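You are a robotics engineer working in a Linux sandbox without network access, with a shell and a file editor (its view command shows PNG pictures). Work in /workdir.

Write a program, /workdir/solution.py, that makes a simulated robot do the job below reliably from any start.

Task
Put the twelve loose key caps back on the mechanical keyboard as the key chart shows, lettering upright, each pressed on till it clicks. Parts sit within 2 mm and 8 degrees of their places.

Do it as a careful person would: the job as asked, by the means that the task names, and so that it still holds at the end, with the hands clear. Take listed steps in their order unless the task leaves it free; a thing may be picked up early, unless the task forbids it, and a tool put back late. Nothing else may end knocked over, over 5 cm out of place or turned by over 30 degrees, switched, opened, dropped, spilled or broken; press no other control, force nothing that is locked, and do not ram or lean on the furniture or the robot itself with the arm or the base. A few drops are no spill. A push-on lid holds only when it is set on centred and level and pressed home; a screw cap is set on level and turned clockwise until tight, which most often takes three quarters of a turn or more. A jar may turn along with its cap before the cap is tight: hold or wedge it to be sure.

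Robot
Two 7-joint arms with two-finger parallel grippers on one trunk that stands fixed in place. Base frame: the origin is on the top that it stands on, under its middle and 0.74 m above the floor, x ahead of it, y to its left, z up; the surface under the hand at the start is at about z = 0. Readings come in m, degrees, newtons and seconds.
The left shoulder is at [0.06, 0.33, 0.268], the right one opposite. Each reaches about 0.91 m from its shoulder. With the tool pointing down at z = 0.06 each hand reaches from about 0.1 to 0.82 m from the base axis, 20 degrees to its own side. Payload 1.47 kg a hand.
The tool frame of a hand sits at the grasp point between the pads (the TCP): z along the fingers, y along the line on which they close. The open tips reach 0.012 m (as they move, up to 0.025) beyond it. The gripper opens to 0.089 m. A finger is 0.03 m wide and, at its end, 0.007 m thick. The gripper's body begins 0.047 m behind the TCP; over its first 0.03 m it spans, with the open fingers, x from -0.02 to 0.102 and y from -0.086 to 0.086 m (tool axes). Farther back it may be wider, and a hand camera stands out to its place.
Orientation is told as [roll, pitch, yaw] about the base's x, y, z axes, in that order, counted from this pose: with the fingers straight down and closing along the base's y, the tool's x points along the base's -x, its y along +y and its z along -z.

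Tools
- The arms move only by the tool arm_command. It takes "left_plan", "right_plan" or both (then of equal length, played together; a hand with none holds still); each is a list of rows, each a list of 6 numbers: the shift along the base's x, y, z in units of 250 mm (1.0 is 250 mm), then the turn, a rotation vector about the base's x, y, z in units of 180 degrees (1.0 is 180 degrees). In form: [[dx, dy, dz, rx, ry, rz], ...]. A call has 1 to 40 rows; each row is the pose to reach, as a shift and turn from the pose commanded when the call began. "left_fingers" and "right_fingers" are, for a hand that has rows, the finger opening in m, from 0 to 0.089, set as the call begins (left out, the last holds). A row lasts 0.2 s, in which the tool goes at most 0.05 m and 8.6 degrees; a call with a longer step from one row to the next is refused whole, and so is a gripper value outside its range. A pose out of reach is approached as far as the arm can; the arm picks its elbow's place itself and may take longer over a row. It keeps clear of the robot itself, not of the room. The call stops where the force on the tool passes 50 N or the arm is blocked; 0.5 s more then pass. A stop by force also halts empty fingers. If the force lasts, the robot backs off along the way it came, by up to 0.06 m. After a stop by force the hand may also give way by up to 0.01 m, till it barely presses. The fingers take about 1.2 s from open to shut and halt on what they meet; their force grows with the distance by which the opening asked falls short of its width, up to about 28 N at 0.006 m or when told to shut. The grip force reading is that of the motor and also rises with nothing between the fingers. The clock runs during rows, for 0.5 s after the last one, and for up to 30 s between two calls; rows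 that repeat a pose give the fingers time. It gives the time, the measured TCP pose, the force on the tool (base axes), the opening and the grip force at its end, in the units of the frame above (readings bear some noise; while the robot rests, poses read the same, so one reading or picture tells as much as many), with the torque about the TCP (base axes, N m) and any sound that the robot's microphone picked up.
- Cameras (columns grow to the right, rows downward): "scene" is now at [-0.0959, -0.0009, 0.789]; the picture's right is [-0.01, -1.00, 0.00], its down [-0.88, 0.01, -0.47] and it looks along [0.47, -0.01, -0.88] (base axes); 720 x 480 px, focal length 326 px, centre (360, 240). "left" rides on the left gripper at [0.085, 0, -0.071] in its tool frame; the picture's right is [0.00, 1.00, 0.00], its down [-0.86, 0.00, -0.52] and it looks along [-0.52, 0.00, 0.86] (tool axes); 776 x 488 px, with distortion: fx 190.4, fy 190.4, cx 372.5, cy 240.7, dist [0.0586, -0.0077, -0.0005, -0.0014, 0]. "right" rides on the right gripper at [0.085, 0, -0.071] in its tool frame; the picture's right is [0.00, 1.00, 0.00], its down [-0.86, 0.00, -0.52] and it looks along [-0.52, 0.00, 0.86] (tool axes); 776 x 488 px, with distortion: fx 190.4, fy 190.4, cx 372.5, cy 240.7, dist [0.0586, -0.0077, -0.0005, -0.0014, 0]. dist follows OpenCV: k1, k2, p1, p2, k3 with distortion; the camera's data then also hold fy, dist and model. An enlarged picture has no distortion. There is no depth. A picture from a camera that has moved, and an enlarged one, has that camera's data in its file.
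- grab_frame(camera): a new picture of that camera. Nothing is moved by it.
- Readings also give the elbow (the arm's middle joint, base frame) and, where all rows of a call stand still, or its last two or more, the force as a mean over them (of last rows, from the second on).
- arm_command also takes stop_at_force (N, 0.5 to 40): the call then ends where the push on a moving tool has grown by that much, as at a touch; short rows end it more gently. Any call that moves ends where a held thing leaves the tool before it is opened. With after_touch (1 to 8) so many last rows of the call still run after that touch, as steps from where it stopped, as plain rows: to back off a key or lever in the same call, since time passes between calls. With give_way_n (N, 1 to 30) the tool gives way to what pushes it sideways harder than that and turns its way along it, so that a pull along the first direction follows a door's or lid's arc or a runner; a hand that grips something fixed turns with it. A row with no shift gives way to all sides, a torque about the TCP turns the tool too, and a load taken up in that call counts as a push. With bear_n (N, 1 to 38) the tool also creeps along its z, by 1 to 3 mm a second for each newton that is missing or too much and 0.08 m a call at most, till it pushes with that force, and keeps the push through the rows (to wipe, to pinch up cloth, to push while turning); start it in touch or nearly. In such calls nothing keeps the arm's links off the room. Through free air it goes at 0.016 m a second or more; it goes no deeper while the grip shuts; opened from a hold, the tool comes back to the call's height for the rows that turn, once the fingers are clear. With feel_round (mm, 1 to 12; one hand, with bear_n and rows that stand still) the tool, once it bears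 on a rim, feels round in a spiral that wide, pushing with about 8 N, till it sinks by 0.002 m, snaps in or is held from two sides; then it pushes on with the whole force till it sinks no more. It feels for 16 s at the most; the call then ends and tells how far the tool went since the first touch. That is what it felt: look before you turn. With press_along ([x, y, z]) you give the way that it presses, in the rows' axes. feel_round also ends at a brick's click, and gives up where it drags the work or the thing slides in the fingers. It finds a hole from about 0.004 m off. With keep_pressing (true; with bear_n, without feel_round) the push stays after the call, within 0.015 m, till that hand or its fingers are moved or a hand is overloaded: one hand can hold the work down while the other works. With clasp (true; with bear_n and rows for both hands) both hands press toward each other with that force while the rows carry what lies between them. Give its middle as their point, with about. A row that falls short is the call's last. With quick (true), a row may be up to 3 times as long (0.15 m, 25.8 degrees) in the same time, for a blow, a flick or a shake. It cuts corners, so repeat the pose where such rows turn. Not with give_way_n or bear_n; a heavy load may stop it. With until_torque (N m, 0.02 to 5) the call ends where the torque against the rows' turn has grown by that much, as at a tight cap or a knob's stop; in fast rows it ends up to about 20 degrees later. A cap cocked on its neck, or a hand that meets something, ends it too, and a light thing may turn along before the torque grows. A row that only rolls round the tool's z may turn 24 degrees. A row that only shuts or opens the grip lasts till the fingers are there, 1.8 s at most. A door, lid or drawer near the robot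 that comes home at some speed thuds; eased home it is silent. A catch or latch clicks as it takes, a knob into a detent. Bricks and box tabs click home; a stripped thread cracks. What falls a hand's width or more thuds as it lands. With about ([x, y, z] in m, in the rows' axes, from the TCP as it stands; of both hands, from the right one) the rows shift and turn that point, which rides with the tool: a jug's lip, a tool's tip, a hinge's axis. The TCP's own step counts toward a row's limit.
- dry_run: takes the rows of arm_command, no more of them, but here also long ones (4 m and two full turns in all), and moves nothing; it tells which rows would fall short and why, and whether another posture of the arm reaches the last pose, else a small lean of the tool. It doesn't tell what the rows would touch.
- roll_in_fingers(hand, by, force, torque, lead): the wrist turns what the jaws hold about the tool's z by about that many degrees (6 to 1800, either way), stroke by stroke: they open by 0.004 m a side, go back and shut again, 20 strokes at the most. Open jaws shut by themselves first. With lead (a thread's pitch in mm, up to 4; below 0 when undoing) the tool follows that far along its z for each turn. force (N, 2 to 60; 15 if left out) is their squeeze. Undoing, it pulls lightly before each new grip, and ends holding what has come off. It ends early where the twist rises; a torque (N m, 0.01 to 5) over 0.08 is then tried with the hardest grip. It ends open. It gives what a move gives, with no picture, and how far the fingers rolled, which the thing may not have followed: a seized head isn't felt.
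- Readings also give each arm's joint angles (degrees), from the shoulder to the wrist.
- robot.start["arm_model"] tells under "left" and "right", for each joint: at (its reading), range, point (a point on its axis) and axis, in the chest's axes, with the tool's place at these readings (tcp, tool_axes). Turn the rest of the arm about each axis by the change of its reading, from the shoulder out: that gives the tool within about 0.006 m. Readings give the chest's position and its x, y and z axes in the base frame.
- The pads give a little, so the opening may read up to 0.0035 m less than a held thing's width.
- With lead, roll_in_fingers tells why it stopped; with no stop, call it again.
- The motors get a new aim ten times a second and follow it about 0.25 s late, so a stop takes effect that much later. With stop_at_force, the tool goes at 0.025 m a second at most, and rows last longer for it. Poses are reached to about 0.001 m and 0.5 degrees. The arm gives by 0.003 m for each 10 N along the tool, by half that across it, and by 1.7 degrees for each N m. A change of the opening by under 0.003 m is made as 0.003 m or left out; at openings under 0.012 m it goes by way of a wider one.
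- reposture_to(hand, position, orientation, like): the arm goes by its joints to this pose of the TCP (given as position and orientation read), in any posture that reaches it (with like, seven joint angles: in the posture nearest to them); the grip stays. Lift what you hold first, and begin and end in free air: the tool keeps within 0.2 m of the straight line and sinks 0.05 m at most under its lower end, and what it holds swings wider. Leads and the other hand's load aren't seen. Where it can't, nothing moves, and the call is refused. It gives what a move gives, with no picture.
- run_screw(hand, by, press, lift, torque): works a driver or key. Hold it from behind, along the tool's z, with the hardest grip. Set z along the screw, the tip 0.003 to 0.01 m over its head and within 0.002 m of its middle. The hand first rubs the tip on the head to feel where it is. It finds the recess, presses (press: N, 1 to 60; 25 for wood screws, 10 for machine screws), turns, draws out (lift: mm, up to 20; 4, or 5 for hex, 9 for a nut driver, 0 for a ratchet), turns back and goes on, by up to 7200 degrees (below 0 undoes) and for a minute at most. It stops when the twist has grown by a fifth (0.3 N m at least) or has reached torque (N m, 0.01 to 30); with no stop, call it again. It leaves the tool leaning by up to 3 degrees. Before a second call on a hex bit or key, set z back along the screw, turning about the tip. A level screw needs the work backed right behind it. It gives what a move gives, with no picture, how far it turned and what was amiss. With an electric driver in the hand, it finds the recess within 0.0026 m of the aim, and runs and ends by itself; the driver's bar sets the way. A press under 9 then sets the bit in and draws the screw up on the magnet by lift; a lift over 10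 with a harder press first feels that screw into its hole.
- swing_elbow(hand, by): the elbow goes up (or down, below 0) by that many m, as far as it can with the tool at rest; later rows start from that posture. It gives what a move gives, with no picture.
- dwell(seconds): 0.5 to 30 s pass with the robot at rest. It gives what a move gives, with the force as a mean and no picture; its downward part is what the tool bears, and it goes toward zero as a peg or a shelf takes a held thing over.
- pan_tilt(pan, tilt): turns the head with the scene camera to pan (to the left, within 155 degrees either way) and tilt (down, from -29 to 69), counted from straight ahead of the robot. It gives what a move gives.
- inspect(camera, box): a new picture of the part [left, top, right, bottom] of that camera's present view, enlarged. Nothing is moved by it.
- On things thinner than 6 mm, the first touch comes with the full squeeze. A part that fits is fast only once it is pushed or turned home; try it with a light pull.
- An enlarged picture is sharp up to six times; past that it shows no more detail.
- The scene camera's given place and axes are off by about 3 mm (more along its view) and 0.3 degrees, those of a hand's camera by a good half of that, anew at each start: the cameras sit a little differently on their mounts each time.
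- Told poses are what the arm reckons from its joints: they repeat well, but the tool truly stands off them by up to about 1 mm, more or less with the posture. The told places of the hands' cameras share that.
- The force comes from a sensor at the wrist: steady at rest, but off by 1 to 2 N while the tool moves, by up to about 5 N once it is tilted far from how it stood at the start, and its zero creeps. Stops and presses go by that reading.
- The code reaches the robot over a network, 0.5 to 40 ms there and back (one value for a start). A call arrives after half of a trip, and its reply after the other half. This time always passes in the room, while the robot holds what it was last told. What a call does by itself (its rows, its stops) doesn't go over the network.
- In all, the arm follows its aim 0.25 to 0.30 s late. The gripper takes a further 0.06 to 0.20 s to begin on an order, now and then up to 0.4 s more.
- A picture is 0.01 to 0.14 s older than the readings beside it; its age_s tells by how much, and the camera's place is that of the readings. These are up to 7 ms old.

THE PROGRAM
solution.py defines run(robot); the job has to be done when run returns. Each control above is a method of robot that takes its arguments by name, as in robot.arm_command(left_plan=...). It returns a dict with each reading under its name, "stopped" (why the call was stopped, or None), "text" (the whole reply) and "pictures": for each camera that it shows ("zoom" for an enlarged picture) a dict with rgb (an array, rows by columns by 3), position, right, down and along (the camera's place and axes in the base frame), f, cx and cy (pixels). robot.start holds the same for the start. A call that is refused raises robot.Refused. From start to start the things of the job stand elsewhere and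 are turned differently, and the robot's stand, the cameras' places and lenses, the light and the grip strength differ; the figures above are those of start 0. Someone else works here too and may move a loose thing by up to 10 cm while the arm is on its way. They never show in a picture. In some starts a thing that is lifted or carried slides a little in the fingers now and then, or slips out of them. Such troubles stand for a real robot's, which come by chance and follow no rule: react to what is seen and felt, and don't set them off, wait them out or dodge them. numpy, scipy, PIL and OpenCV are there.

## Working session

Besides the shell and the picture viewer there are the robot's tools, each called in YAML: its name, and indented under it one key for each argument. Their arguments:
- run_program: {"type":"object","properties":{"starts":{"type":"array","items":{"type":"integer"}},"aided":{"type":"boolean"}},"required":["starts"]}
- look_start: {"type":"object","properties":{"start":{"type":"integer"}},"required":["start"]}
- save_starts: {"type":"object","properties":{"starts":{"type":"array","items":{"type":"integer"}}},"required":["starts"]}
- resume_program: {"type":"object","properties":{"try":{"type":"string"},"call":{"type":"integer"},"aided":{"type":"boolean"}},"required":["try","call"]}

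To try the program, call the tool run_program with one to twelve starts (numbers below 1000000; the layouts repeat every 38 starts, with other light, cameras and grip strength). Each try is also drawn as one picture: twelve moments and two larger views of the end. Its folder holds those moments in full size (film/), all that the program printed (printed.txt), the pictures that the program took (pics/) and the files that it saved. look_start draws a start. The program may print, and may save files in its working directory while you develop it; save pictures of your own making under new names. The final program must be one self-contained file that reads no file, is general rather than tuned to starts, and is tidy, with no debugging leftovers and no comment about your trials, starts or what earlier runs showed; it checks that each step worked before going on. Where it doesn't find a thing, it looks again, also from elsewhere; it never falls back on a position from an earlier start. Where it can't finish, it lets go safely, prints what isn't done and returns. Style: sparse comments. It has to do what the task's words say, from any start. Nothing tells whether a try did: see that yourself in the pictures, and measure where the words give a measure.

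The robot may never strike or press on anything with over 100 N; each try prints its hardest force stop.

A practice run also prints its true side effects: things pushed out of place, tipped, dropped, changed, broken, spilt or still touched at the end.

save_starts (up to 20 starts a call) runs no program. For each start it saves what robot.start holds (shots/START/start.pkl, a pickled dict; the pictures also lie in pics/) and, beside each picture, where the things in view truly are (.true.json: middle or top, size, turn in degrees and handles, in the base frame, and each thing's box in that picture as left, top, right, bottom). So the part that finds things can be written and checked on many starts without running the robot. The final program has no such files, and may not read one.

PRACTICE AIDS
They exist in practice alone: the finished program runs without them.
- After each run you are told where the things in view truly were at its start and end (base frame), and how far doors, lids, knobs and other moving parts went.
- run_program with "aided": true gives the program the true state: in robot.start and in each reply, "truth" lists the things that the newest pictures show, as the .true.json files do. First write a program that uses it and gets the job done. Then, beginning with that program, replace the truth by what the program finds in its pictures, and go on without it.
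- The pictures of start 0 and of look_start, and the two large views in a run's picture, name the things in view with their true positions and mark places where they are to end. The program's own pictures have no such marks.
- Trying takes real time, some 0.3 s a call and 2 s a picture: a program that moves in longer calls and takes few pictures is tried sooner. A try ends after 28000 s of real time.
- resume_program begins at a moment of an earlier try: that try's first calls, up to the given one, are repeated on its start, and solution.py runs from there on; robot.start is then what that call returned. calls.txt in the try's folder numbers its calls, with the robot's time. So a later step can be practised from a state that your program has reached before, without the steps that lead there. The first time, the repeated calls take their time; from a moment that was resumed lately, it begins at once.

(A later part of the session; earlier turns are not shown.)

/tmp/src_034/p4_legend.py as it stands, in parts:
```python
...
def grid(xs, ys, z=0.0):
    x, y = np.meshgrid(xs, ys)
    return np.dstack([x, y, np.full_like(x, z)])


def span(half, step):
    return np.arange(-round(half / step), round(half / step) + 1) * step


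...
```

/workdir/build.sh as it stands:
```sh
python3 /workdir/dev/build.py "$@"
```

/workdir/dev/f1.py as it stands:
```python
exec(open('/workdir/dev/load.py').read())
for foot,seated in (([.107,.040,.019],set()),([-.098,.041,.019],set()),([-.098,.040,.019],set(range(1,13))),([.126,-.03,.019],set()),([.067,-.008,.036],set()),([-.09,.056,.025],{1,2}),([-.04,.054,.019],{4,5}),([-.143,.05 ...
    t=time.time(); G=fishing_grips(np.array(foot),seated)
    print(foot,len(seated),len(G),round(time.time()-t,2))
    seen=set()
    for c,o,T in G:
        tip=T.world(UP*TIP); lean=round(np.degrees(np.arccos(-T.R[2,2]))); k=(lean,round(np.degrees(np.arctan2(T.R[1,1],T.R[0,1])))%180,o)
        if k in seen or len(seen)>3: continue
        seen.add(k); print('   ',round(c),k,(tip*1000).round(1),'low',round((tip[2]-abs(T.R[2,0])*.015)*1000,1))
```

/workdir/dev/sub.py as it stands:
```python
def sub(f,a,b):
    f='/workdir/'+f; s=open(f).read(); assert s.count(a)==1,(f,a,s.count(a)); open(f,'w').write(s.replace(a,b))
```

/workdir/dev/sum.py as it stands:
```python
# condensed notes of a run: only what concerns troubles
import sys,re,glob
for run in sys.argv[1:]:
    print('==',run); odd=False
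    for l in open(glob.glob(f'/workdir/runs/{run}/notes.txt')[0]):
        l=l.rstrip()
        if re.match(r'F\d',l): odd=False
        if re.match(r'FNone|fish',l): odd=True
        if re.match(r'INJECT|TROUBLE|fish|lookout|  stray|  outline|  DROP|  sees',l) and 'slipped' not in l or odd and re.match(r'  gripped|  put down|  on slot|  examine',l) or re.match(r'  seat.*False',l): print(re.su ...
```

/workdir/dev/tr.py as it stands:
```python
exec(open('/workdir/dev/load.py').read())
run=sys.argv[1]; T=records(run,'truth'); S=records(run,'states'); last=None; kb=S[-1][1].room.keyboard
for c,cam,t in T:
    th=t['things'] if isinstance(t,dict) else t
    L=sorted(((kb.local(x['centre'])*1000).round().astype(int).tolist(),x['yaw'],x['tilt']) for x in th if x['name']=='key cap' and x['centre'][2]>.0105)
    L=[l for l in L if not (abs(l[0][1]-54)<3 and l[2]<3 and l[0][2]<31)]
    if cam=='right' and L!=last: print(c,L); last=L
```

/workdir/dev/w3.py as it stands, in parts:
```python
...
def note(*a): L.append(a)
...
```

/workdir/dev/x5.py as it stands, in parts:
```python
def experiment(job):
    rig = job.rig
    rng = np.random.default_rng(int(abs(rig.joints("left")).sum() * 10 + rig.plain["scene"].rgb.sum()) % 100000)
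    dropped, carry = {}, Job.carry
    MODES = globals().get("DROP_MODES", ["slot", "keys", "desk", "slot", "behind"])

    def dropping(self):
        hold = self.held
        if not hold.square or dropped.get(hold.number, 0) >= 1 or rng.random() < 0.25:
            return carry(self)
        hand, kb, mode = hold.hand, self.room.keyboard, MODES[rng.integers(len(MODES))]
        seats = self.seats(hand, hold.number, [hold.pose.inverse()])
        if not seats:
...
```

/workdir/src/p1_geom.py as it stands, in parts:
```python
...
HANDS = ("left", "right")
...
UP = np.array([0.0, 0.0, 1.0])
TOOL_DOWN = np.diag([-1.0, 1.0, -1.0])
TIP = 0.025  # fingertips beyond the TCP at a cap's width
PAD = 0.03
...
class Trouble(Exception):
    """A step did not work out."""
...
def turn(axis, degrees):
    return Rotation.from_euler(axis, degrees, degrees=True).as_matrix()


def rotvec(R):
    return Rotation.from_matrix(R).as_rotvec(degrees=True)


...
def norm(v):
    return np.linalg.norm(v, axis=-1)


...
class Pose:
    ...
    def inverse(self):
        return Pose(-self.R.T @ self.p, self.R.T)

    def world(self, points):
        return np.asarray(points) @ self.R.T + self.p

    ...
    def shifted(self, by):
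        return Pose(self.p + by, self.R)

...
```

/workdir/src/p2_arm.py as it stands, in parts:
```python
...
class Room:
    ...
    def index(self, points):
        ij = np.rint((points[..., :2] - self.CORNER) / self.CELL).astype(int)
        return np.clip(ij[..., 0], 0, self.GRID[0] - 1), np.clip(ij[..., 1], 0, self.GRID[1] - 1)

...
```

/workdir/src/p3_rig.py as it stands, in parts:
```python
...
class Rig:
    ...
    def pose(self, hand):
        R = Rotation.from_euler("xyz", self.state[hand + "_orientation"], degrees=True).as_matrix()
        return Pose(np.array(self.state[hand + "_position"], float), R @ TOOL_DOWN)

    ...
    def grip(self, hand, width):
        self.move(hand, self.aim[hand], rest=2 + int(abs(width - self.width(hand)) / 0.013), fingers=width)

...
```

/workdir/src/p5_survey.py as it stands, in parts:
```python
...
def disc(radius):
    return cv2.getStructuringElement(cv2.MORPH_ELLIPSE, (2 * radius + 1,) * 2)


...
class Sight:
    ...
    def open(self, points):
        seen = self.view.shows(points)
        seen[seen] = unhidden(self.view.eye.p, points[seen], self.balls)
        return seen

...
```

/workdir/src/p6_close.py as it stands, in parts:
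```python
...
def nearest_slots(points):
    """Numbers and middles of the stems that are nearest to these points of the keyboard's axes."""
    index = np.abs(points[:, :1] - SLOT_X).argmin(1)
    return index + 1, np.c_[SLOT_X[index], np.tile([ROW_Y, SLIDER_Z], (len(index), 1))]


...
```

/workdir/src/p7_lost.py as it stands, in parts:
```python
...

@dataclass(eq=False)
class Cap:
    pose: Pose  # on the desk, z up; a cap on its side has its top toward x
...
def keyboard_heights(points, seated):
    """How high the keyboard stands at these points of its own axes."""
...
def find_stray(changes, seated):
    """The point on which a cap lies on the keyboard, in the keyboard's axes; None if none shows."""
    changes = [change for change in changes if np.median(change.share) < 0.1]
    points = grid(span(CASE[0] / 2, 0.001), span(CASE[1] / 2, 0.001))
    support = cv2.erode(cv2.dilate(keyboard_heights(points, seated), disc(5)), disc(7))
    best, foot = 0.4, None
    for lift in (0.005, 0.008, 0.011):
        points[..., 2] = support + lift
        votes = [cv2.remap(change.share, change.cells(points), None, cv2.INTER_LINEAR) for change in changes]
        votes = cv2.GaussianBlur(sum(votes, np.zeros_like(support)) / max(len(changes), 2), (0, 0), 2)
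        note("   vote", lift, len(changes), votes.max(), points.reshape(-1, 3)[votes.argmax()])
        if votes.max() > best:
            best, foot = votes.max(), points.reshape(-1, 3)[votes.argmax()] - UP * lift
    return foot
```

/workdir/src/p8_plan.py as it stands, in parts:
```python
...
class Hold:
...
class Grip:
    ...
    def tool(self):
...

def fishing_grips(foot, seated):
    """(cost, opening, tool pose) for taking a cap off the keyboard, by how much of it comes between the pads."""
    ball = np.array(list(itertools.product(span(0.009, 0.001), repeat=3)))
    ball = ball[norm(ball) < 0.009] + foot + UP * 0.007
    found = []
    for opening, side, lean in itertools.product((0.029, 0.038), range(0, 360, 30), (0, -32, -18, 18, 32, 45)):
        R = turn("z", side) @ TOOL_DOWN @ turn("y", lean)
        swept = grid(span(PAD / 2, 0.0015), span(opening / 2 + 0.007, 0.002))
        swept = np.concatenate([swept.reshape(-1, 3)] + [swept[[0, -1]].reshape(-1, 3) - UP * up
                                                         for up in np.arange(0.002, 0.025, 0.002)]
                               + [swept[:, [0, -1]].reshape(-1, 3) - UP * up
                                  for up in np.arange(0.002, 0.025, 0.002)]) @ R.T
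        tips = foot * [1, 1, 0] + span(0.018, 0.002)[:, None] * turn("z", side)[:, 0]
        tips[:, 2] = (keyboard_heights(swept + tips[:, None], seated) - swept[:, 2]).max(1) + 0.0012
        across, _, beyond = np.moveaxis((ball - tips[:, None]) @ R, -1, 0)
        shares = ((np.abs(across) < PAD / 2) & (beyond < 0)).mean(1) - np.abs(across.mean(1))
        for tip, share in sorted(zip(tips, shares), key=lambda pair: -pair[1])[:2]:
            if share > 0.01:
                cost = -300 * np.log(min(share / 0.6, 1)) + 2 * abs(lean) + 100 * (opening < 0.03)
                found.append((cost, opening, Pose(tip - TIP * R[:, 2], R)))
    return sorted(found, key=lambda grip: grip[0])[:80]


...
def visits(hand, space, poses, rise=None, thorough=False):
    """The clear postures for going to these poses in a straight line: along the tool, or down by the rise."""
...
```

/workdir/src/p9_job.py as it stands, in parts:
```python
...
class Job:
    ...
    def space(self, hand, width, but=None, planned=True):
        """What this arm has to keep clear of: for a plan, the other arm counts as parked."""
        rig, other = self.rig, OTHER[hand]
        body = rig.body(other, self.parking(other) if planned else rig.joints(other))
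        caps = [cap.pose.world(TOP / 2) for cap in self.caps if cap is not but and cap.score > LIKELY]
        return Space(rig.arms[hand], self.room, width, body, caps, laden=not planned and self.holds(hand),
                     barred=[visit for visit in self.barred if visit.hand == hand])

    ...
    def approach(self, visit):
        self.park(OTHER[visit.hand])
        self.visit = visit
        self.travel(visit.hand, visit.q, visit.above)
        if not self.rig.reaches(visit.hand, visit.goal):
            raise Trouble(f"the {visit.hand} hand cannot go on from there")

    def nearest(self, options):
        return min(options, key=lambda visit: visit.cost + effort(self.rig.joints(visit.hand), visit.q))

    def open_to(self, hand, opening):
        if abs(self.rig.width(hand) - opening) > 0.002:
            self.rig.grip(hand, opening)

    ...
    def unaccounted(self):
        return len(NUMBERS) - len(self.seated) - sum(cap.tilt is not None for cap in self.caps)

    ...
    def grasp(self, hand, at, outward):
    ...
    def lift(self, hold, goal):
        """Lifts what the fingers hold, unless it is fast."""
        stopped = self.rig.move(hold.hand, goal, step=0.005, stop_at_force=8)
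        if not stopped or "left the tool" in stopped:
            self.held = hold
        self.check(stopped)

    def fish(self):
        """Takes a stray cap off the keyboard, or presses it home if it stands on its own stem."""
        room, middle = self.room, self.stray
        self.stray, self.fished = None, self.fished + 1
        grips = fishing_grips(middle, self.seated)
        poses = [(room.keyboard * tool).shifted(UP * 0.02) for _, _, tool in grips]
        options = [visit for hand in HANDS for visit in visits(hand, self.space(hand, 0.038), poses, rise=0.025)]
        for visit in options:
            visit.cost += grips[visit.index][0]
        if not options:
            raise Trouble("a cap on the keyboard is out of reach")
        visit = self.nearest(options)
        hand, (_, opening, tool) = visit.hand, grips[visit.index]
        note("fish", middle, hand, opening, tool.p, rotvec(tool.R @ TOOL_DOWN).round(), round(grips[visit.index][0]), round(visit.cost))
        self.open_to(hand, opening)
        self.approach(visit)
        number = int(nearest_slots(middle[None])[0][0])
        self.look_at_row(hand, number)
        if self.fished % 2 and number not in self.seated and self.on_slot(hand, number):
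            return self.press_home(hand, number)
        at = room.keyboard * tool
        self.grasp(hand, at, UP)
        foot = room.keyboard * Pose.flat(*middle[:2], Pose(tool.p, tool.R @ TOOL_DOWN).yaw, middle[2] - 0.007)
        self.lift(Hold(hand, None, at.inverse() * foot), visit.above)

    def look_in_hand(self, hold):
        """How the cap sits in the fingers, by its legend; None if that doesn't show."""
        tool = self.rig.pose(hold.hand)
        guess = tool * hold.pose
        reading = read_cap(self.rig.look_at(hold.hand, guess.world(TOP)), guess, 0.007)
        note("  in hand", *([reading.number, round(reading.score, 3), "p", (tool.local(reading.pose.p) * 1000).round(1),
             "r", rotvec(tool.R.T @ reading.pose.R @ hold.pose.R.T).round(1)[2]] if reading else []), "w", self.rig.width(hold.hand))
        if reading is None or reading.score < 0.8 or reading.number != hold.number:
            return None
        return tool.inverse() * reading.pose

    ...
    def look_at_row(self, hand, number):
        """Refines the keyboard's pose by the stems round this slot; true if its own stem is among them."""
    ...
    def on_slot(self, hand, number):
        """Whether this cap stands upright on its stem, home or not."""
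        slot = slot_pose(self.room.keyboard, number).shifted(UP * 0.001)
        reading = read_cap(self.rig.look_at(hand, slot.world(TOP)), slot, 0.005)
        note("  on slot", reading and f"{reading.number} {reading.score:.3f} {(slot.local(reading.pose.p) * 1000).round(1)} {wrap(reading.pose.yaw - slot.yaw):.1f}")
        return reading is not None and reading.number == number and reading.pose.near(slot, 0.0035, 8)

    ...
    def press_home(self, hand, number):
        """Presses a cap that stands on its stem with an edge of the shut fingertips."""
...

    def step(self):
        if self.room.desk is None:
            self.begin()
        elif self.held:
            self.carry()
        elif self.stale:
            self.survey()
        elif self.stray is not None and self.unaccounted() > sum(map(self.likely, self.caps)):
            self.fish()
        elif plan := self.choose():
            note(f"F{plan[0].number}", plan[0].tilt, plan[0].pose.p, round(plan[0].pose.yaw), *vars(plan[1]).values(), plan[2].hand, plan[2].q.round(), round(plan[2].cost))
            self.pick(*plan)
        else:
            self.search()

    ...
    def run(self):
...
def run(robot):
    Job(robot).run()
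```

```bash
cd /workdir && cat > /tmp/e.py <<'EOF'
exec(open('dev/sub.py').read())
sub('src/p8_plan.py','''        swept = grid(span(PAD / 2, 0.0015), span(opening / 2 + 0.007, 0.002))
        swept = np.concatenate([swept.reshape(-1, 3)] + [swept[[0, -1]].reshape(-1, 3) - UP * up
                                                         for up in np.arange(0.002, 0.025, 0.002)]
                               + [swept[:, [0, -1]].reshape(-1, 3) - UP * up
                                  for up in np.arange(0.002, 0.025, 0.002)]) @ R.T
''','''        ends = grid(span(PAD / 2, 0.0015), span(opening / 2 + 0.007, 0.002))
        edges = ends[:, [0, -1]].reshape(-1, 3) - UP * np.arange(0.002, 0.025, 0.002)[:, None, None]
        swept = np.r_[ends.reshape(-1, 3), edges.reshape(-1, 3)] @ R.T
''')
s=open('src/p9_job.py').read()
a=s.index('    def fish(self)'); b=s.index('    def look_in_hand')
s=s[:a]+'''    def fish(self):
        """Takes a stray cap off the keyboard, or presses it home if it stands on its own stem."""
        room, foot = self.room, self.stray
        grips = fishing_grips(foot, self.seated)
        variety = np.random.default_rng().uniform(0, 100 * self.fished, len(grips))
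        self.stray, self.fished = None, self.fished + 1
        poses = [(room.keyboard * tool).shifted(UP * 0.02) for _, _, tool in grips]
        options = [visit for hand in HANDS
                   for visit in visits(hand, self.space(hand, 0.038), poses, rise=0.025, thorough=len(poses) < 30)]
        for visit in options:
            visit.cost += grips[visit.index][0] + variety[visit.index]
        if not options:
            raise Trouble("a cap on the keyboard is out of reach")
        visit = self.nearest(options)
        hand, (_, opening, tool) = visit.hand, grips[visit.index]
        note("fish", foot, hand, opening, tool.world(UP * TIP), rotvec(tool.R @ TOOL_DOWN).round(), round(grips[visit.index][0]), round(visit.cost))
        self.open_to(hand, opening)
        self.approach(visit)
        number = int(nearest_slots(foot[None])[0][0])
        self.look_at_row(hand, number)
        if self.fished % 2 and number not in self.seated and self.on_slot(hand, number):
            return self.press_home(hand, number)
        self.grasp(hand, room.keyboard * tool, UP)
        side = Pose(tool.p, tool.R @ TOOL_DOWN).yaw
        self.lift(Hold(hand, None, tool.inverse() * Pose(foot, turn("z", side))), visit.above)

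'''+s[b:]
open('src/p9_job.py','w').write(s)
EOF
python3 /tmp/e.py && sed -i 's/np.arccos(-T.R\[2,2\])/np.arccos(min(1,-T.R[2,2]))/' dev/f1.py && python3 dev/f1.py
```

```text
[0.107, 0.04, 0.019] 0 14 0.35
    700 (45, 0, 0.038) [107.   28.   39.3] low 28.7
    800 (45, 0, 0.029) [107.   28.   39.3] low 28.7
    803 (32, 0, 0.038) [107.  28.  38.] low 30.0
    903 (32, 0, 0.029) [107.  28.  38.] low 30.0
[-0.098, 0.041, 0.019] 0 60 0.34
    144 (18, 0, 0.038) [-98.   49.   29.3] low 24.6
    156 (32, 0, 0.038) [-98.  53.  31.] low 23.0
    221 (45, 0, 0.038) [-98.   55.   33.7] low 23.1
    244 (18, 0, 0.029) [-98.   49.   29.3] low 24.6
[-0.098, 0.04, 0.019] 12 24 0.35
    700 (45, 0, 0.038) [-98.   28.   39.3] low 28.7
    800 (45, 0, 0.029) [-98.   28.   39.3] low 28.7
    803 (32, 0, 0.038) [-98.  28.  38.] low 30.0
    903 (32, 0, 0.029) [-98.  28.  38.] low 30.0
[0.126, -0.03, 0.019] 0 0 0.36
[0.067, -0.008, 0.036] 0 80 0.35
    0 (0, 90, 0.038) [67.  -8.  37.2] low 37.2
    0 (0, 120, 0.038) [67.  -8.  37.2] low 37.2
    0 (0, 150, 0.038) [67.  -8.  37.2] low 37.2
    0 (0, 0, 0.038) [67.  -8.  37.2] low 37.2
[-0.09, 0.056, 0.025] 2 80 0.33
    36 (0, 120, 0.038) [-81.3  61.   30.2] low 30.2
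    100 (0, 90, 0.029) [-84.   56.   30.2] low 30.2
    136 (0, 120, 0.029) [-81.3  61.   30.2] low 30.2
    139 (18, 90, 0.029) [-82.  56.  33.] low 28.3
[-0.04, 0.054, 0.019] 2 0 0.38
[-0.143, 0.054, 0.019] 0 80 0.36
    164 (32, 90, 0.029) [-133.    54.    28.1] low 20.2
    171 (18, 90, 0.029) [-135.    54.    27.9] low 23.2
    190 (45, 90, 0.029) [-151.    54.    30.8] low 20.2
    276 (18, 120, 0.029) [-134.3   59.    29.7] low 25.1
[0, 0.068, 0.019] 0 80 0.35
    0 (0, 0, 0.038) [ 0.  78.  20.2] low 20.2
    36 (18, 0, 0.038) [ 0.  78.  24.8] low 20.2
    64 (32, 0, 0.038) [ 0.  78.  28.1] low 20.2
    90 (45, 0, 0.038) [-0.  58.  30.8] low 20.2
```

```bash
cd /workdir && cat > /tmp/e.py <<'EOF'
exec(open('dev/sub.py').read())
sub('src/p8_plan.py','''    ball = np.array(list(itertools.product(span(0.009, 0.001), repeat=3)))
    ball = ball[norm(ball) < 0.009] + foot + UP * 0.007
''','''    cloud = np.abs(np.random.default_rng(0).normal(0, [0, 0, 0.007], (5000, 3)))
''')
s=open('src/p8_plan.py').read()
a=s.index('def fishing_grips'); b=s.index('@dataclass(eq=False)\nclass Visit')
s=s[:a]+'''def fishing_grips(foot, seated):
    """(cost, opening, tool pose) for taking a cap off the keyboard, by how much of it comes between the pads."""
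    heights = np.arange(0.001, 0.024, 0.001)
    column = (grid(span(0.006, 0.002), span(0.006, 0.002)).reshape(-1, 1, 3) + UP * heights[:, None]).reshape(-1, 3)
    chance = np.exp(-(column[:, 2] / 0.01) ** 2)
    found = []
    for opening, side, lean in itertools.product((0.029, 0.038), range(0, 360, 30), (0, -32, -18, 18, 32, 45)):
        R = turn("z", side) @ TOOL_DOWN @ turn("y", lean)
        ends = grid(span(PAD / 2, 0.0015), span(opening / 2 + 0.007, 0.002))
        edges = ends[:, [0, -1]].reshape(-1, 1, 3) - UP * heights[::2, None]
        swept = np.r_[ends.reshape(-1, 3), edges.reshape(-1, 3)] @ R.T
        tips = foot * [1, 1, 0] + span(0.018, 0.002)[:, None] * turn("z", side)[:, 0]
        tips[:, 2] = (keyboard_heights(swept + tips[:, None], seated) - swept[:, 2]).max(1) + 0.0012
        across, _, beyond = np.moveaxis((foot + column - tips[:, None]) @ R, -1, 0)
        shares = ((np.abs(across) < PAD / 2) & (beyond < 0)) @ chance / chance.sum()
        costs = -250 * np.log(shares + 1e-6) + 3000 * np.abs(across.mean(1)) + 2 * abs(lean) + 100 * (opening < 0.03)
        found += [(costs[i], opening, Pose(tips[i] - TIP * R[:, 2], R)) for i in np.argsort(costs)[:2]]
    found.sort(key=lambda grip: grip[0])
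    return [grip for grip in found[:80] if grip[0] < found[0][0] + 500]


'''+s[b:]
open('src/p8_plan.py','w').write(s)
sub('src/p7_lost.py','disc(5)), disc(7))','disc(7)), disc(9))')
EOF
python3 /tmp/e.py && python3 dev/f1.py
```

```text
[0.107, 0.04, 0.019] 0 80 0.33
    832 (32, 0, 0.038) [107.  48.  38.] low 30.0
    846 (45, 0, 0.038) [107.  28.  40.] low 29.4
    932 (32, 0, 0.029) [107.  48.  38.] low 30.0
    937 (18, 0, 0.038) [107.   30.   37.2] low 32.6
[-0.098, 0.041, 0.019] 0 44 0.32
    356 (18, 0, 0.038) [-98.   49.   29.3] low 24.6
    374 (32, 0, 0.038) [-98.  53.  31.] low 23.0
    431 (45, 0, 0.038) [-98.   55.   33.6] low 23.0
    456 (18, 0, 0.029) [-98.   49.   29.3] low 24.6
[-0.098, 0.04, 0.019] 12 80 0.31
    804 (32, 0, 0.038) [-98.   30.   37.5] low 29.6
    805 (45, 0, 0.038) [-98.   28.   39.3] low 28.7
    904 (32, 0, 0.029) [-98.   30.   37.5] low 29.6
    905 (45, 0, 0.029) [-98.   28.   39.3] low 28.7
[0.126, -0.03, 0.019] 0 80 0.31
    1194 (0, 90, 0.038) [126.  -30.   37.2] low 37.2
    1194 (0, 120, 0.038) [126.  -30.   37.2] low 37.2
    1194 (0, 150, 0.038) [126.  -30.   37.2] low 37.2
    1194 (0, 0, 0.038) [126.  -30.   37.2] low 37.2
[0.067, -0.008, 0.036] 0 80 0.32
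    32 (0, 0, 0.038) [67.  -8.  37.2] low 37.2
    32 (0, 30, 0.038) [67.  -8.  37.2] low 37.2
    32 (0, 150, 0.038) [67.  -8.  37.2] low 37.2
    32 (0, 90, 0.038) [67.  -8.  37.2] low 37.2
[-0.09, 0.056, 0.025] 2 80 0.33
    256 (0, 120, 0.038) [-81.3  61.   30.2] low 30.2
    311 (0, 90, 0.029) [-84.   56.   30.2] low 30.2
    344 (18, 90, 0.029) [-82.  56.  33.] low 28.3
    356 (0, 120, 0.029) [-81.3  61.   30.2] low 30.2
[-0.04, 0.054, 0.019] 2 80 0.31
    1194 (0, 90, 0.038) [-40.   54.   37.2] low 37.2
    1194 (0, 120, 0.038) [-40.   54.   37.2] low 37.2
    1194 (0, 150, 0.038) [-40.   54.   37.2] low 37.2
    1194 (0, 0, 0.038) [-40.   54.   37.2] low 37.2
[-0.143, 0.054, 0.019] 0 56 0.31
    320 (32, 90, 0.029) [-133.    54.    28.1] low 20.2
    358 (45, 90, 0.029) [-151.    54.    30.8] low 20.2
    378 (18, 90, 0.029) [-135.    54.    27.9] low 23.2
    449 (32, 120, 0.029) [-132.6   60.    30.7] low 22.8
[0, 0.068, 0.019] 0 80 0.32
    100 (0, 0, 0.038) [ 0.  78.  20.2] low 20.2
    154 (18, 0, 0.038) [ 0.  78.  24.8] low 20.2
    173 (32, 0, 0.038) [ 0. 70. 21.] low 13.0
    200 (0, 0, 0.029) [ 0.  78.  20.2] low 20.2
```

```bash
cd /workdir && sed -i 's/\["slot", "keys", "desk", "slot", "behind"\]/["slot", "slot", "slot", "behind"]/' dev/x5.py && sh build.sh exp=x5.py
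```

```text
2050 lines
```

run_program:
  starts: [29,33]
  aided: true

```text
start 29: the program ran to its end; ended at 1098 s after 1005 calls; force stops 0; side effects: none; picture: runs/038_start29/film.png
truly, at the start (base frame, m): key cap middle [0.247, -0.034, 0.006], turned 49.0 degrees; key cap middle [0.349, -0.102, 0.006], turned -83.0 degrees; key cap middle [0.298, -0.725, 0.006], turned 162.0 degrees; key cap middle [0.166, -0.674, 0.006], turned -67.0 degrees; key cap middle [0.148, -0.587, 0.006], turned 31.0 degrees; key cap middle [0.332, -0.004, 0.006], turned -78.0 degrees; key cap middle [0.092, -0.644, 0.006], turned 146.0 degrees; key cap middle [0.076, -0.114, 0.006], turned -167.0 degrees; key cap middle [0.137, 0.041, 0.006], turned 179.0 degrees; key cap middle [0.338, -0.293, 0.006], turned -138.0 degrees; key cap middle [0.241, -0.646, 0.006], turned -35.0 degrees; key cap middle [0.241, -0.572, 0.006], turned 114.0 degrees
truly, at the end (base frame, m): key cap middle [0.281, -0.224, 0.03], turned -90.0 degrees; key cap middle [0.281, -0.243, 0.03], turned -90.0 degrees; key cap middle [0.281, -0.262, 0.03], turned -90.0 degrees; key cap middle [0.282, -0.281, 0.03], turned -90.0 degrees; key cap middle [0.282, -0.31, 0.03], turned -89.0 degrees; key cap middle [0.282, -0.329, 0.03], turned -89.0 degrees; key cap middle [0.282, -0.348, 0.03], turned -89.0 degrees; key cap middle [0.282, -0.367, 0.03], turned -89.0 degrees; key cap middle [0.283, -0.395, 0.03], turned -89.0 degrees; key cap middle [0.283, -0.414, 0.03], turned -90.0 degrees; key cap middle [0.283, -0.433, 0.03], turned -89.0 degrees; key cap middle [0.283, -0.452, 0.03], turned -89.0 degrees
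TROUBLE a cap slipped out of the fingers
TROUBLE a cap slipped out of the fingers
TROUBLE a cap slipped out of the fingers
TROUBLE a cap slipped out of the fingers
TROUBLE stopped in row 6 (right hand): the force on the tool changed by as much as was a
TROUBLE a cap slipped out of the fingers
TROUBLE a cap slipped out of the fingers
TROUBLE a cap slipped out of the fingers
TROUBLE no cap is between the fingers
TROUBLE a cap slipped out of the fingers
All twelve caps are on.

start 33: the program ran to its end; ended at 1099 s after 972 calls; force stops 0; side effects: none; picture: runs/038_start33/film.png
truly, at the start (base frame, m): key cap middle [0.303, 0.304, 0.006], turned -70.0 degrees; key cap middle [0.231, 0.324, 0.006], turned -149.0 degrees; key cap middle [0.244, -0.367, 0.006], turned 84.0 degrees; key cap middle [0.238, -0.229, 0.006], turned -57.0 degrees; key cap middle [0.068, 0.075, 0.006], turned 107.0 degrees; key cap middle [0.232, 0.468, 0.006], turned -76.0 degrees; key cap middle [0.103, -0.054, 0.006], turned 139.0 degrees; key cap middle [0.007, 0.099, 0.006], turned 46.0 degrees; key cap middle [0.358, 0.11, 0.006], turned 161.0 degrees; key cap middle [0.341, -0.249, 0.006], turned -131.0 degrees; key cap middle [0.359, 0.028, 0.006], turned -72.0 degrees; key chart middle [0.482, 0.069, 0.089], turned -90.0 degrees; mechanical keyboard middle [0.23, 0.05, 0.018], turned -90.0 degrees
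truly, at the end (base frame, m): key cap middle [0.285, 0.177, 0.03], turned -90.0 degrees; key cap middle [0.285, 0.158, 0.03], turned -90.0 degrees; key cap middle [0.285, 0.139, 0.03], turned -90.0 degrees; key cap middle [0.285, 0.12, 0.03], turned -90.0 degrees; key cap middle [0.285, 0.091, 0.03], turned -90.0 degrees; key cap middle [0.285, 0.072, 0.03], turned -91.0 degrees; key cap middle [0.285, 0.053, 0.03], turned -90.0 degrees; key cap middle [0.285, 0.034, 0.03], turned -90.0 degrees; key cap middle [0.285, 0.005, 0.03], turned -90.0 degrees; key cap middle [0.285, -0.014, 0.03], turned -90.0 degrees; key cap middle [0.285, -0.033, 0.03], turned -88.0 degrees; key cap middle [0.285, -0.052, 0.03], turned -91.0 degrees
TROUBLE a cap slipped out of the fingers
TROUBLE a cap slipped out of the fingers
TROUBLE a cap slipped out of the fingers
TROUBLE a cap slipped out of the fingers
TROUBLE a cap slipped out of the fingers
TROUBLE a cap slipped out of the fingers
TROUBLE a cap slipped out of the fingers
TROUBLE a cap slipped out of the fingers
TROUBLE a cap slipped out of the fingers
All twelve caps are on.
```

```bash
cd /workdir; python3 dev/sum.py 038_start29 038_start33 | grep -v "DROP\|stray None"; python3 dev/tr.py 038_start29; python3 dev/tr.py 038_start33
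```

```text
== 038_start29
INJECT slot 2 [-0.1066 0.0543 0.0948]
 stray [-0.143 0.042 0.019] ['scene', 'left', 'right']
fish [-0.143 0.042 0.019] right 0.038 [-0.143 0.028 0.038] [-25. -25. -87.] 873 873
 on slot None
 gripped 0.0165 27.9 [0.4 0.2 0.7] False
 put down [ 0.35 -0.22 0. ] 120.0 [-0.3 -0.2 1.4]
 examine 2 0.982 0.123 [-1.8 1.9 0. ] -7.4
INJECT slot 12 [0.1033 0.0544 0.0943]
 stray [0.1 0.041 0.019] ['scene', 'left', 'right']
fish [0.1 0.041 0.019] right 0.038 [0.1 0.029 0.038] [-25. -25. -87.] 847 847
 on slot None
 gripped 0.0171 27.7 [-0.3 0.1 0.1] False
 put down [ 0.35 -0.52 0. ] -120.0 [-0.2 0.6 1.2]
 outline 101 0.62 [1.8 2.4 0. ] -115
 outline 101 0.79 [-0.8 0.6 -0. ] -120
 gripped 0.018 28.0 [ 0.1 -0. -0.2] False
 put down [ 0.35 -0.43 0. ] 90.0 [-0.2 0.2 -1.5]
 examine 12 0.979 0.148 [-0.3 -1.1 0. ] -179.5
INJECT slot 10 [0.0597 0.0542 0.0948]
 outline 180 0.89 [-0.4 4.2 0. ] -15
 outline 180 0.84 [-0.2 -1.5 0. ] -15
 gripped 0.018 27.9 [-0. 0.3 -0. ] False
 put down [ 0.32 -0.58 0. ] -120.0 [-0.2 0. -1.5]
 outline 101 0.84 [-0.8 -1.3 0. ] -120
 outline 101 0.87 [0. 0. 0.] -120
 gripped 0.018 28.1 [-0.4 0.1 -0.2] False
 put down [ 0.23 -0.61 0. ] 180.0 [ 0.2 -0.1 -1.4]
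INJECT slot 1 [-0.1261 0.0541 0.0949]
 stray [-0.133 0.06 0.019] ['scene', 'left', 'right']
fish [-0.133 0.06 0.019] right 0.038 [-0.129 0.06 0.0308] [-69. 0. 166.] 340 370
 on slot None
TROUBLE stopped in row 6 (right hand): the force on the tool changed by as much as was asked; the commanded pose now lies on 
 stray [-0.133 0.06 0.019] ['scene', 'left', 'right']
fish [-0.133 0.06 0.019] right 0.038 [-0.127 0.06 0.031] [ 0. -32. 0.] 383 429
 gripped 0.0119 27.9 [3.8 2.8 1.2] False
 put down [ 0.32 -0.1 0. ] -60.0 [-0.1 0.2 -1.1]
 outline 101 0.78 [-0.1 2.3 0. ] 30
 outline 101 0.87 [-1.3 0.2 0. ] 30
 gripped 0.018 28.1 [ 0.1 0.3 -0.1] False
 put down [ 0.35 -0.13 0. ] -90.0 [ 0. 0. -1.4]
 examine 1 0.986 0.100 [0.2 1.5 0. ] 179.1
INJECT slot 7 [0.0018 0.0542 0.0946]
 stray [0.012 0.038 0.019] ['scene', 'left', 'right']
fish [0.012 0.038 0.019] left 0.029 [0.012 0.05 0.0297] [ 14. -14. 89.] 528 561
 on slot None
 gripped 0.0119 28.2 [-0.8 -1.4 2.9] False
 put down [ 0.35 -0.28 0. ] 60.0 [-0.2 -0. 1.6]
 outline 101 0.51 [0.9 3.4 0. ] 150
 outline 101 0.87 [ 0.2 -0.6 0. ] 150
 gripped 0.018 27.5 [-0.1 0.3 -0.4] False
 put down [ 0.35 -0.19 0. ] -90.0 [-0.5 0.1 -1.2]
 examine 7 0.989 0.185 [-0.2 -0.1 0. ] 89.8
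INJECT slot 3 [-0.083 0.0534 0.0948]
 stray [-0.089 0.052 0.025] ['scene', 'left', 'right']
fish [-0.089 0.052 0.025] left 0.029 [-0.0786 0.058 0.0302] [ -0. -0. -150.] 406 406
 on slot 3 0.992 [-0.2 -0.3 0. ] -0.0
 on slot 3 0.992 [-0.3 -0.2 0. ] -0.1
 on slot 3 0.982 [1. 0.1 0. ] 0.2
INJECT slot 5 [-0.0452 0.0542 0.095 ]
 stray [-0.125 0.034 0.019] ['scene', 'left', 'right']
 outline 180 0.75 [ 1.7 -1.9 0. ] 10
 outline 180 0.67 [0.5 0.4 0. ] 10
 gripped 0.018 27.5 [ 0. -0.3 -0. ] False
 put down [ 0.38 -0.13 0. ] -120.0 [ 0.3 0.1 -1.4]
 outline 101 0.64 [ 1.2 -0.7 0. ] -120
 outline 101 0.82 [-1.3 -0.9 0. ] -120
 gripped 0.018 28.4 [-0. 0.3 -0.2] False
 put down [ 0.38 -0.13 0. ] 90.0 [ 0.1 0.2 -1. ]
fish [-0.125 0.034 0.019] left 0.038 [-0.125 0.028 0.0393] [-35. 35. 85.] 832 832
 gripped 0.0 21.7 [ 0.4 0.5 -0.1] False
TROUBLE no cap is between the fingers
INJECT behind 8 [0.0132 0.0795 0.1044]
 outline 101 0.77 [-0.7 -5.1 0. ] 115
 outline 101 0.81 [ 0.4 -0. 0. ] 115
 gripped 0.018 28.1 [-0.1 -0.2 0. ] False
 put down [ 0.35 -0.28 0. ] -90.0 [-0.2 0.4 -1.5]
 examine 8 0.988 0.090 [-0.5 -0.9 0. ] 89.7
== 038_start33
INJECT slot 12 [0.1023 0.0541 0.0951]
 stray [0.102 0.054 0.029] ['scene', 'left', 'right']
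fish [0.102 0.054 0.029] left 0.029 [0.102 0.054 0.0302] [ 0. 0. 180.] 132 132
 on slot 12 0.977 [ 1.7 -0.1 0. ] -1.2
 on slot 12 0.976 [ 1.7 -0.2 0. ] -1.2
 on slot 12 0.974 [2.1 0. 0. ] -1.0
INJECT slot 11 [0.078 0.0548 0.0948]
 stray [0.082 0.055 0.029] ['scene', 'left', 'right']
fish [0.082 0.055 0.029] left 0.029 [0.078 0.055 0.0302] [ 0. 0. 180.] 144 144
 on slot 11 0.978 [1.2 0.1 0. ] 1.4
 on slot 11 0.978 [1.3 0.2 0. ] 1.4
 on slot 11 0.966 [2.2 0.1 0. ] 1.5
INJECT slot 10 [0.06 0.054 0.0948]
INJECT slot 8 [0.0161 0.054 0.0944]
 outline 101 0.47 [-1.4 -1.5 0. ] 60
 outline 101 0.55 [ 0.5 -0.1 -0. ] 55
 gripped 0.0116 27.8 [-0.2 0. 0.4] False
 put down [ 0.35 -0.16 0. ] 90.0 [-0. -0.1 -0.2]
 outline 101 0.59 [1.4 1.5 0. ] 90
 outline 101 0.68 [ 0. -0.7 0. ] 85
 gripped 0.0182 28.2 [0.3 0.1 0.3] False
 put down [ 0.38 -0.19 0. ] -60.0 [-0. 0.5 -1.6]
INJECT slot 3 [-0.0929 0.0535 0.0943]
 stray [-0.124 0.038 0.019] ['scene', 'left', 'right']
fish [-0.124 0.038 0.019] right 0.038 [-0.124 0.05 0.0297] [ 14. -14. 89.] 428 433
 on slot None
 gripped 0.0182 28.1 [-0.4 -0. -0. ] False
 put down [0.35 0.29 0. ] 60.0 [ 0.2 -0.2 -0. ]
 outline 101 0.71 [ 0.2 -0.3 0. ] -125
 outline 101 0.75 [-0.1 0.3 -0. ] -125
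 gripped 0.0182 28.2 [0.8 0. 0. ] False
 put down [0.38 0.35 0. ] 30.0 [ 0.1 0.4 -1.8]
 examine 3 0.979 0.075 [1.8 1.7 0. ] 88.8
INJECT slot 2 [-0.1124 0.0541 0.0956]
 stray [-0.113 0.058 0.025] ['scene', 'left', 'right']
fish [-0.113 0.058 0.025] right 0.038 [-0.113 0.058 0.0302] [0. 0. 0.] 193 193
 on slot None
 gripped 0.0182 27.3 [0.2 0.2 0.2] False
 put down [0.35 0.29 0. ] -90.0 [-0.6 -0. 5.9]
 outline 180 0.46 [-2.8 20.1 0. ] -85
 outline 180 0.75 [-0.7 0.5 -0. ] -85
 gripped 0.0182 27.9 [0.1 0.3 0.2] False
 put down [0.38 0.35 0. ] 60.0 [-0.2 0.2 -1.9]
 outline 101 0.8 [0.6 1.9 0. ] 60
 outline 101 0.82 [0.8 1.3 0. ] 60
 gripped 0.0182 28.2 [ 0.2 -0.2 -0.3] False
 put down [0.35 0.29 0. ] -90.0 [-0.6 0.2 -1.7]
INJECT slot 6 [-0.0175 0.0544 0.0948]
 stray [-0.02 0.055 0.029] ['scene', 'left', 'right']
fish [-0.02 0.055 0.029] right 0.029 [-0.016 0.055 0.0302] [0. 0. 0.] 144 144
 on slot 6 0.986 [0.9 0.8 0. ] -1.3
 on slot 6 0.986 [0.7 1. 0. ] -1.4
 on slot 6 0.981 [-0.3 0.9 0. ] -1.3
INJECT slot 7 [0.0034 0.0547 0.094 ]
 stray [0.002 0.039 0.019] ['scene', 'left', 'right']
fish [0.002 0.039 0.019] left 0.038 [0.002 0.029 0.038] [-25. -25. -87.] 832 832
 on slot None
 gripped 0.0182 27.3 [ 0.3 -0.3 0.2] False
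 put down [ 0.29 -0.19 0. ] -120.0 [ 0.1 0.4 -0.4]
 outline 101 0.57 [-0.6 -0.3 0. ] -115
 outline 101 0.72 [ 0.5 0.1 -0. ] -115
 gripped 0.0182 28.2 [ 0.1 0.4 -0.1] False
 put down [ 0.23 -0.19 0. ] -30.0 [ 0.2 0. -1.9]
 examine 7 0.973 0.177 [-0.9 1.9 0. ] 90.4
INJECT behind 9 [0.0344 0.0831 0.1048]
13 []
56 [([-145, 45, 28], 171.0, 41)]
119 [([99, 41, 26], -178.0, 99)]
326 [([-134, 64, 29], -143.0, 49)]
513 [([13, 40, 27], 176.0, 108)]
627 [([-88, 55, 31], -90.0, 0)]
806 []
12 []
49 [([103, 53, 31], -91.0, 0)]
97 [([84, 53, 31], -88.0, 0)]
148 []
351 [([-123, 37, 26], -93.0, 99)]
467 [([-114, 57, 29], -85.0, 53)]
630 [([-21, 53, 31], -92.0, 0)]
700 [([4, 38, 26], -89.0, 99)]
822 []
```

```bash
cd /workdir && for r in 038_start29 038_start33; do grep -h "vote 0.008\|  stray" runs/$r/notes.txt | cut -c1-70 | paste - - | sed 's/ \+/ /g'; done
```

```text
 vote 0.008 3 0.8952 [-0.143 0.042 0.027]	 stray [-0.143 0.042 0.019] ['scene', 'left', 'right']
 vote 0.008 3 0.8361 [0.101 0.041 0.027]	 stray [0.1 0.041 0.019] ['scene', 'left', 'right']
 vote 0.008 3 0.2882 [0.108 0.055 0.044]	 stray None ['scene', 'left', 'right']
 vote 0.008 3 0.9263 [-0.133 0.06 0.027]	 stray [-0.133 0.06 0.019] ['scene', 'left', 'right']
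 vote 0.008 3 0.9297 [-0.133 0.06 0.027]	 stray [-0.133 0.06 0.019] ['scene', 'left', 'right']
 vote 0.008 2 0.8098 [0.012 0.038 0.027]	 stray [0.012 0.038 0.019] ['scene', 'left', 'right']
 vote 0.008 2 0.9341 [-0.089 0.052 0.033]	 stray [-0.089 0.052 0.025] ['scene', 'left', 'right']
 vote 0.008 2 0.547 [-0.125 0.034 0.027]	 stray [-0.125 0.034 0.019] ['scene', 'left', 'right']
 vote 0.008 3 0.057 [ 0.126 -0.014 0.027]	 stray None ['scene', 'left', 'right']
 vote 0.008 3 0.9134 [0.103 0.054 0.037]	 stray [0.102 0.054 0.029] ['scene', 'left', 'right']
 vote 0.008 3 0.879 [0.082 0.054 0.037]	 stray [0.082 0.055 0.029] ['scene', 'left', 'right']
 vote 0.008 3 0.2698 [-0.054 0.058 0.027]	 stray None ['scene', 'left', 'right']
 vote 0.008 3 0.8015 [-0.125 0.038 0.027]	 stray [-0.124 0.038 0.019] ['scene', 'left', 'right']
 vote 0.008 3 0.9265 [-0.112 0.058 0.033]	 stray [-0.113 0.058 0.025] ['scene', 'left', 'right']
 vote 0.008 3 0.8471 [-0.019 0.055 0.033]	 stray [-0.02 0.055 0.029] ['scene', 'left', 'right']
 vote 0.008 3 0.8573 [0.003 0.04 0.027]	 stray [0.002 0.039 0.019] ['scene', 'left', 'right']
```

```bash
cd /workdir && cat > /tmp/e.py <<'EOF'
exec(open('dev/sub.py').read())
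sub('src/p7_lost.py','best, foot = 0.4, None','best, foot = 0.5, None')
sub('src/p9_job.py','''    def step(self):
        if self.room.desk is None:''','''    def step(self):
        if self.unaccounted() <= 0:
            self.stray = None
        if self.room.desk is None:''')
EOF
python3 /tmp/e.py; cat > dev/x6.py <<'EOF'
def experiment(job):
    survey, choose, hidden = Job.survey, Job.choose, []

    def hiding(self):
        survey(self)
        if self.rounds < 2:
            if not hidden:
                hidden.append(next(c.pose.p for c in self.caps if c.number == 7))
            self.caps = [c for c in self.caps if norm(c.pose.p - hidden[0]) > 0.03]

    def choosing(self):
        if self.rounds >= 2:
            return choose(self)
        keep = self.caps
        self.caps = [c for c in keep if c.number in (7, None)]
        plan = choose(self)
        self.caps = keep
        return plan

    Job.survey, Job.choose = hiding, choosing
    job.run()
EOF
sh build.sh exp=x6.py; ls runs | sed 's/.*start//' | sort -n | uniq -c | awk '{printf "%s(%s) ",$2,$1}'
```

```text
2036 lines
0(8) 3(1) 5(14) 8(5) 11(1) 12(2) 13(1) 16(1) 17(3) 21(1) 22(1) 25(1) 26(2) 27(2) 29(4) 30(2) 32(1) 33(7) 34(4) 35(2) 37(7) 
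```

run_program:
  starts: [2]
  aided: true

```text
start 2: the program ran to its end; ended at 2579 s after 2199 calls; force stops 0; side effects: none; picture: runs/039_start2/film.png
truly, at the start (base frame, m): key cap middle [0.191, 0.413, 0.006], turned 140.0 degrees; key cap middle [0.33, 0.19, 0.006], turned -114.0 degrees; key cap middle [0.35, -0.295, 0.006], turned -33.0 degrees; key cap middle [0.116, -0.171, 0.006], turned 14.0 degrees; key cap middle [-0.013, -0.183, 0.006], turned -168.0 degrees; key cap middle [0.222, 0.25, 0.006], turned 154.0 degrees; key cap middle [0.162, -0.27, 0.006], turned 128.0 degrees; key cap middle [-0.001, 0.249, 0.006], turned 50.0 degrees; key cap middle [0.289, 0.314, 0.006], turned -72.0 degrees; key cap middle [0.432, 0.174, 0.006], turned -106.0 degrees; key cap middle [0.224, -0.408, 0.006], turned -49.0 degrees; key cap middle [0.368, -0.119, 0.006], turned 20.0 degrees; key chart middle [0.496, -0.075, 0.089], turned -89.0 degrees; mechanical keyboard middle [0.23, 0.0, 0.018], turned -90.0 degrees
truly, at the end (base frame, m): key cap middle [0.284, 0.127, 0.03], turned -90.0 degrees; key cap middle [0.284, 0.108, 0.03], turned -90.0 degrees; key cap middle [0.284, 0.089, 0.03], turned -90.0 degrees; key cap middle [0.284, 0.07, 0.03], turned -85.0 degrees; key cap middle [0.284, 0.041, 0.03], turned -90.0 degrees; key cap middle [0.284, 0.022, 0.03], turned -89.0 degrees; key cap middle [0.285, 0.003, 0.03], turned -89.0 degrees; key cap middle [0.285, -0.016, 0.03], turned -90.0 degrees; key cap middle [0.285, -0.045, 0.03], turned -90.0 degrees; key cap middle [0.285, -0.064, 0.03], turned -90.0 degrees; key cap middle [0.285, -0.083, 0.03], turned -89.0 degrees; key cap middle [0.285, -0.102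, 0.03], turned -90.0 degrees
truly, parts that move: top parts cabinet drawer slides from 0 (shut) to 365 (open) mm: 0 at the start, 0 to 0 on the way, 0 at the end
TROUBLE the left arm finds no way
TROUBLE no clear way for the right arm
TROUBLE the stem for F6 does not show
TROUBLE a cap slipped out of the fingers
TROUBLE the right arm finds no way
All twelve caps are on.
```

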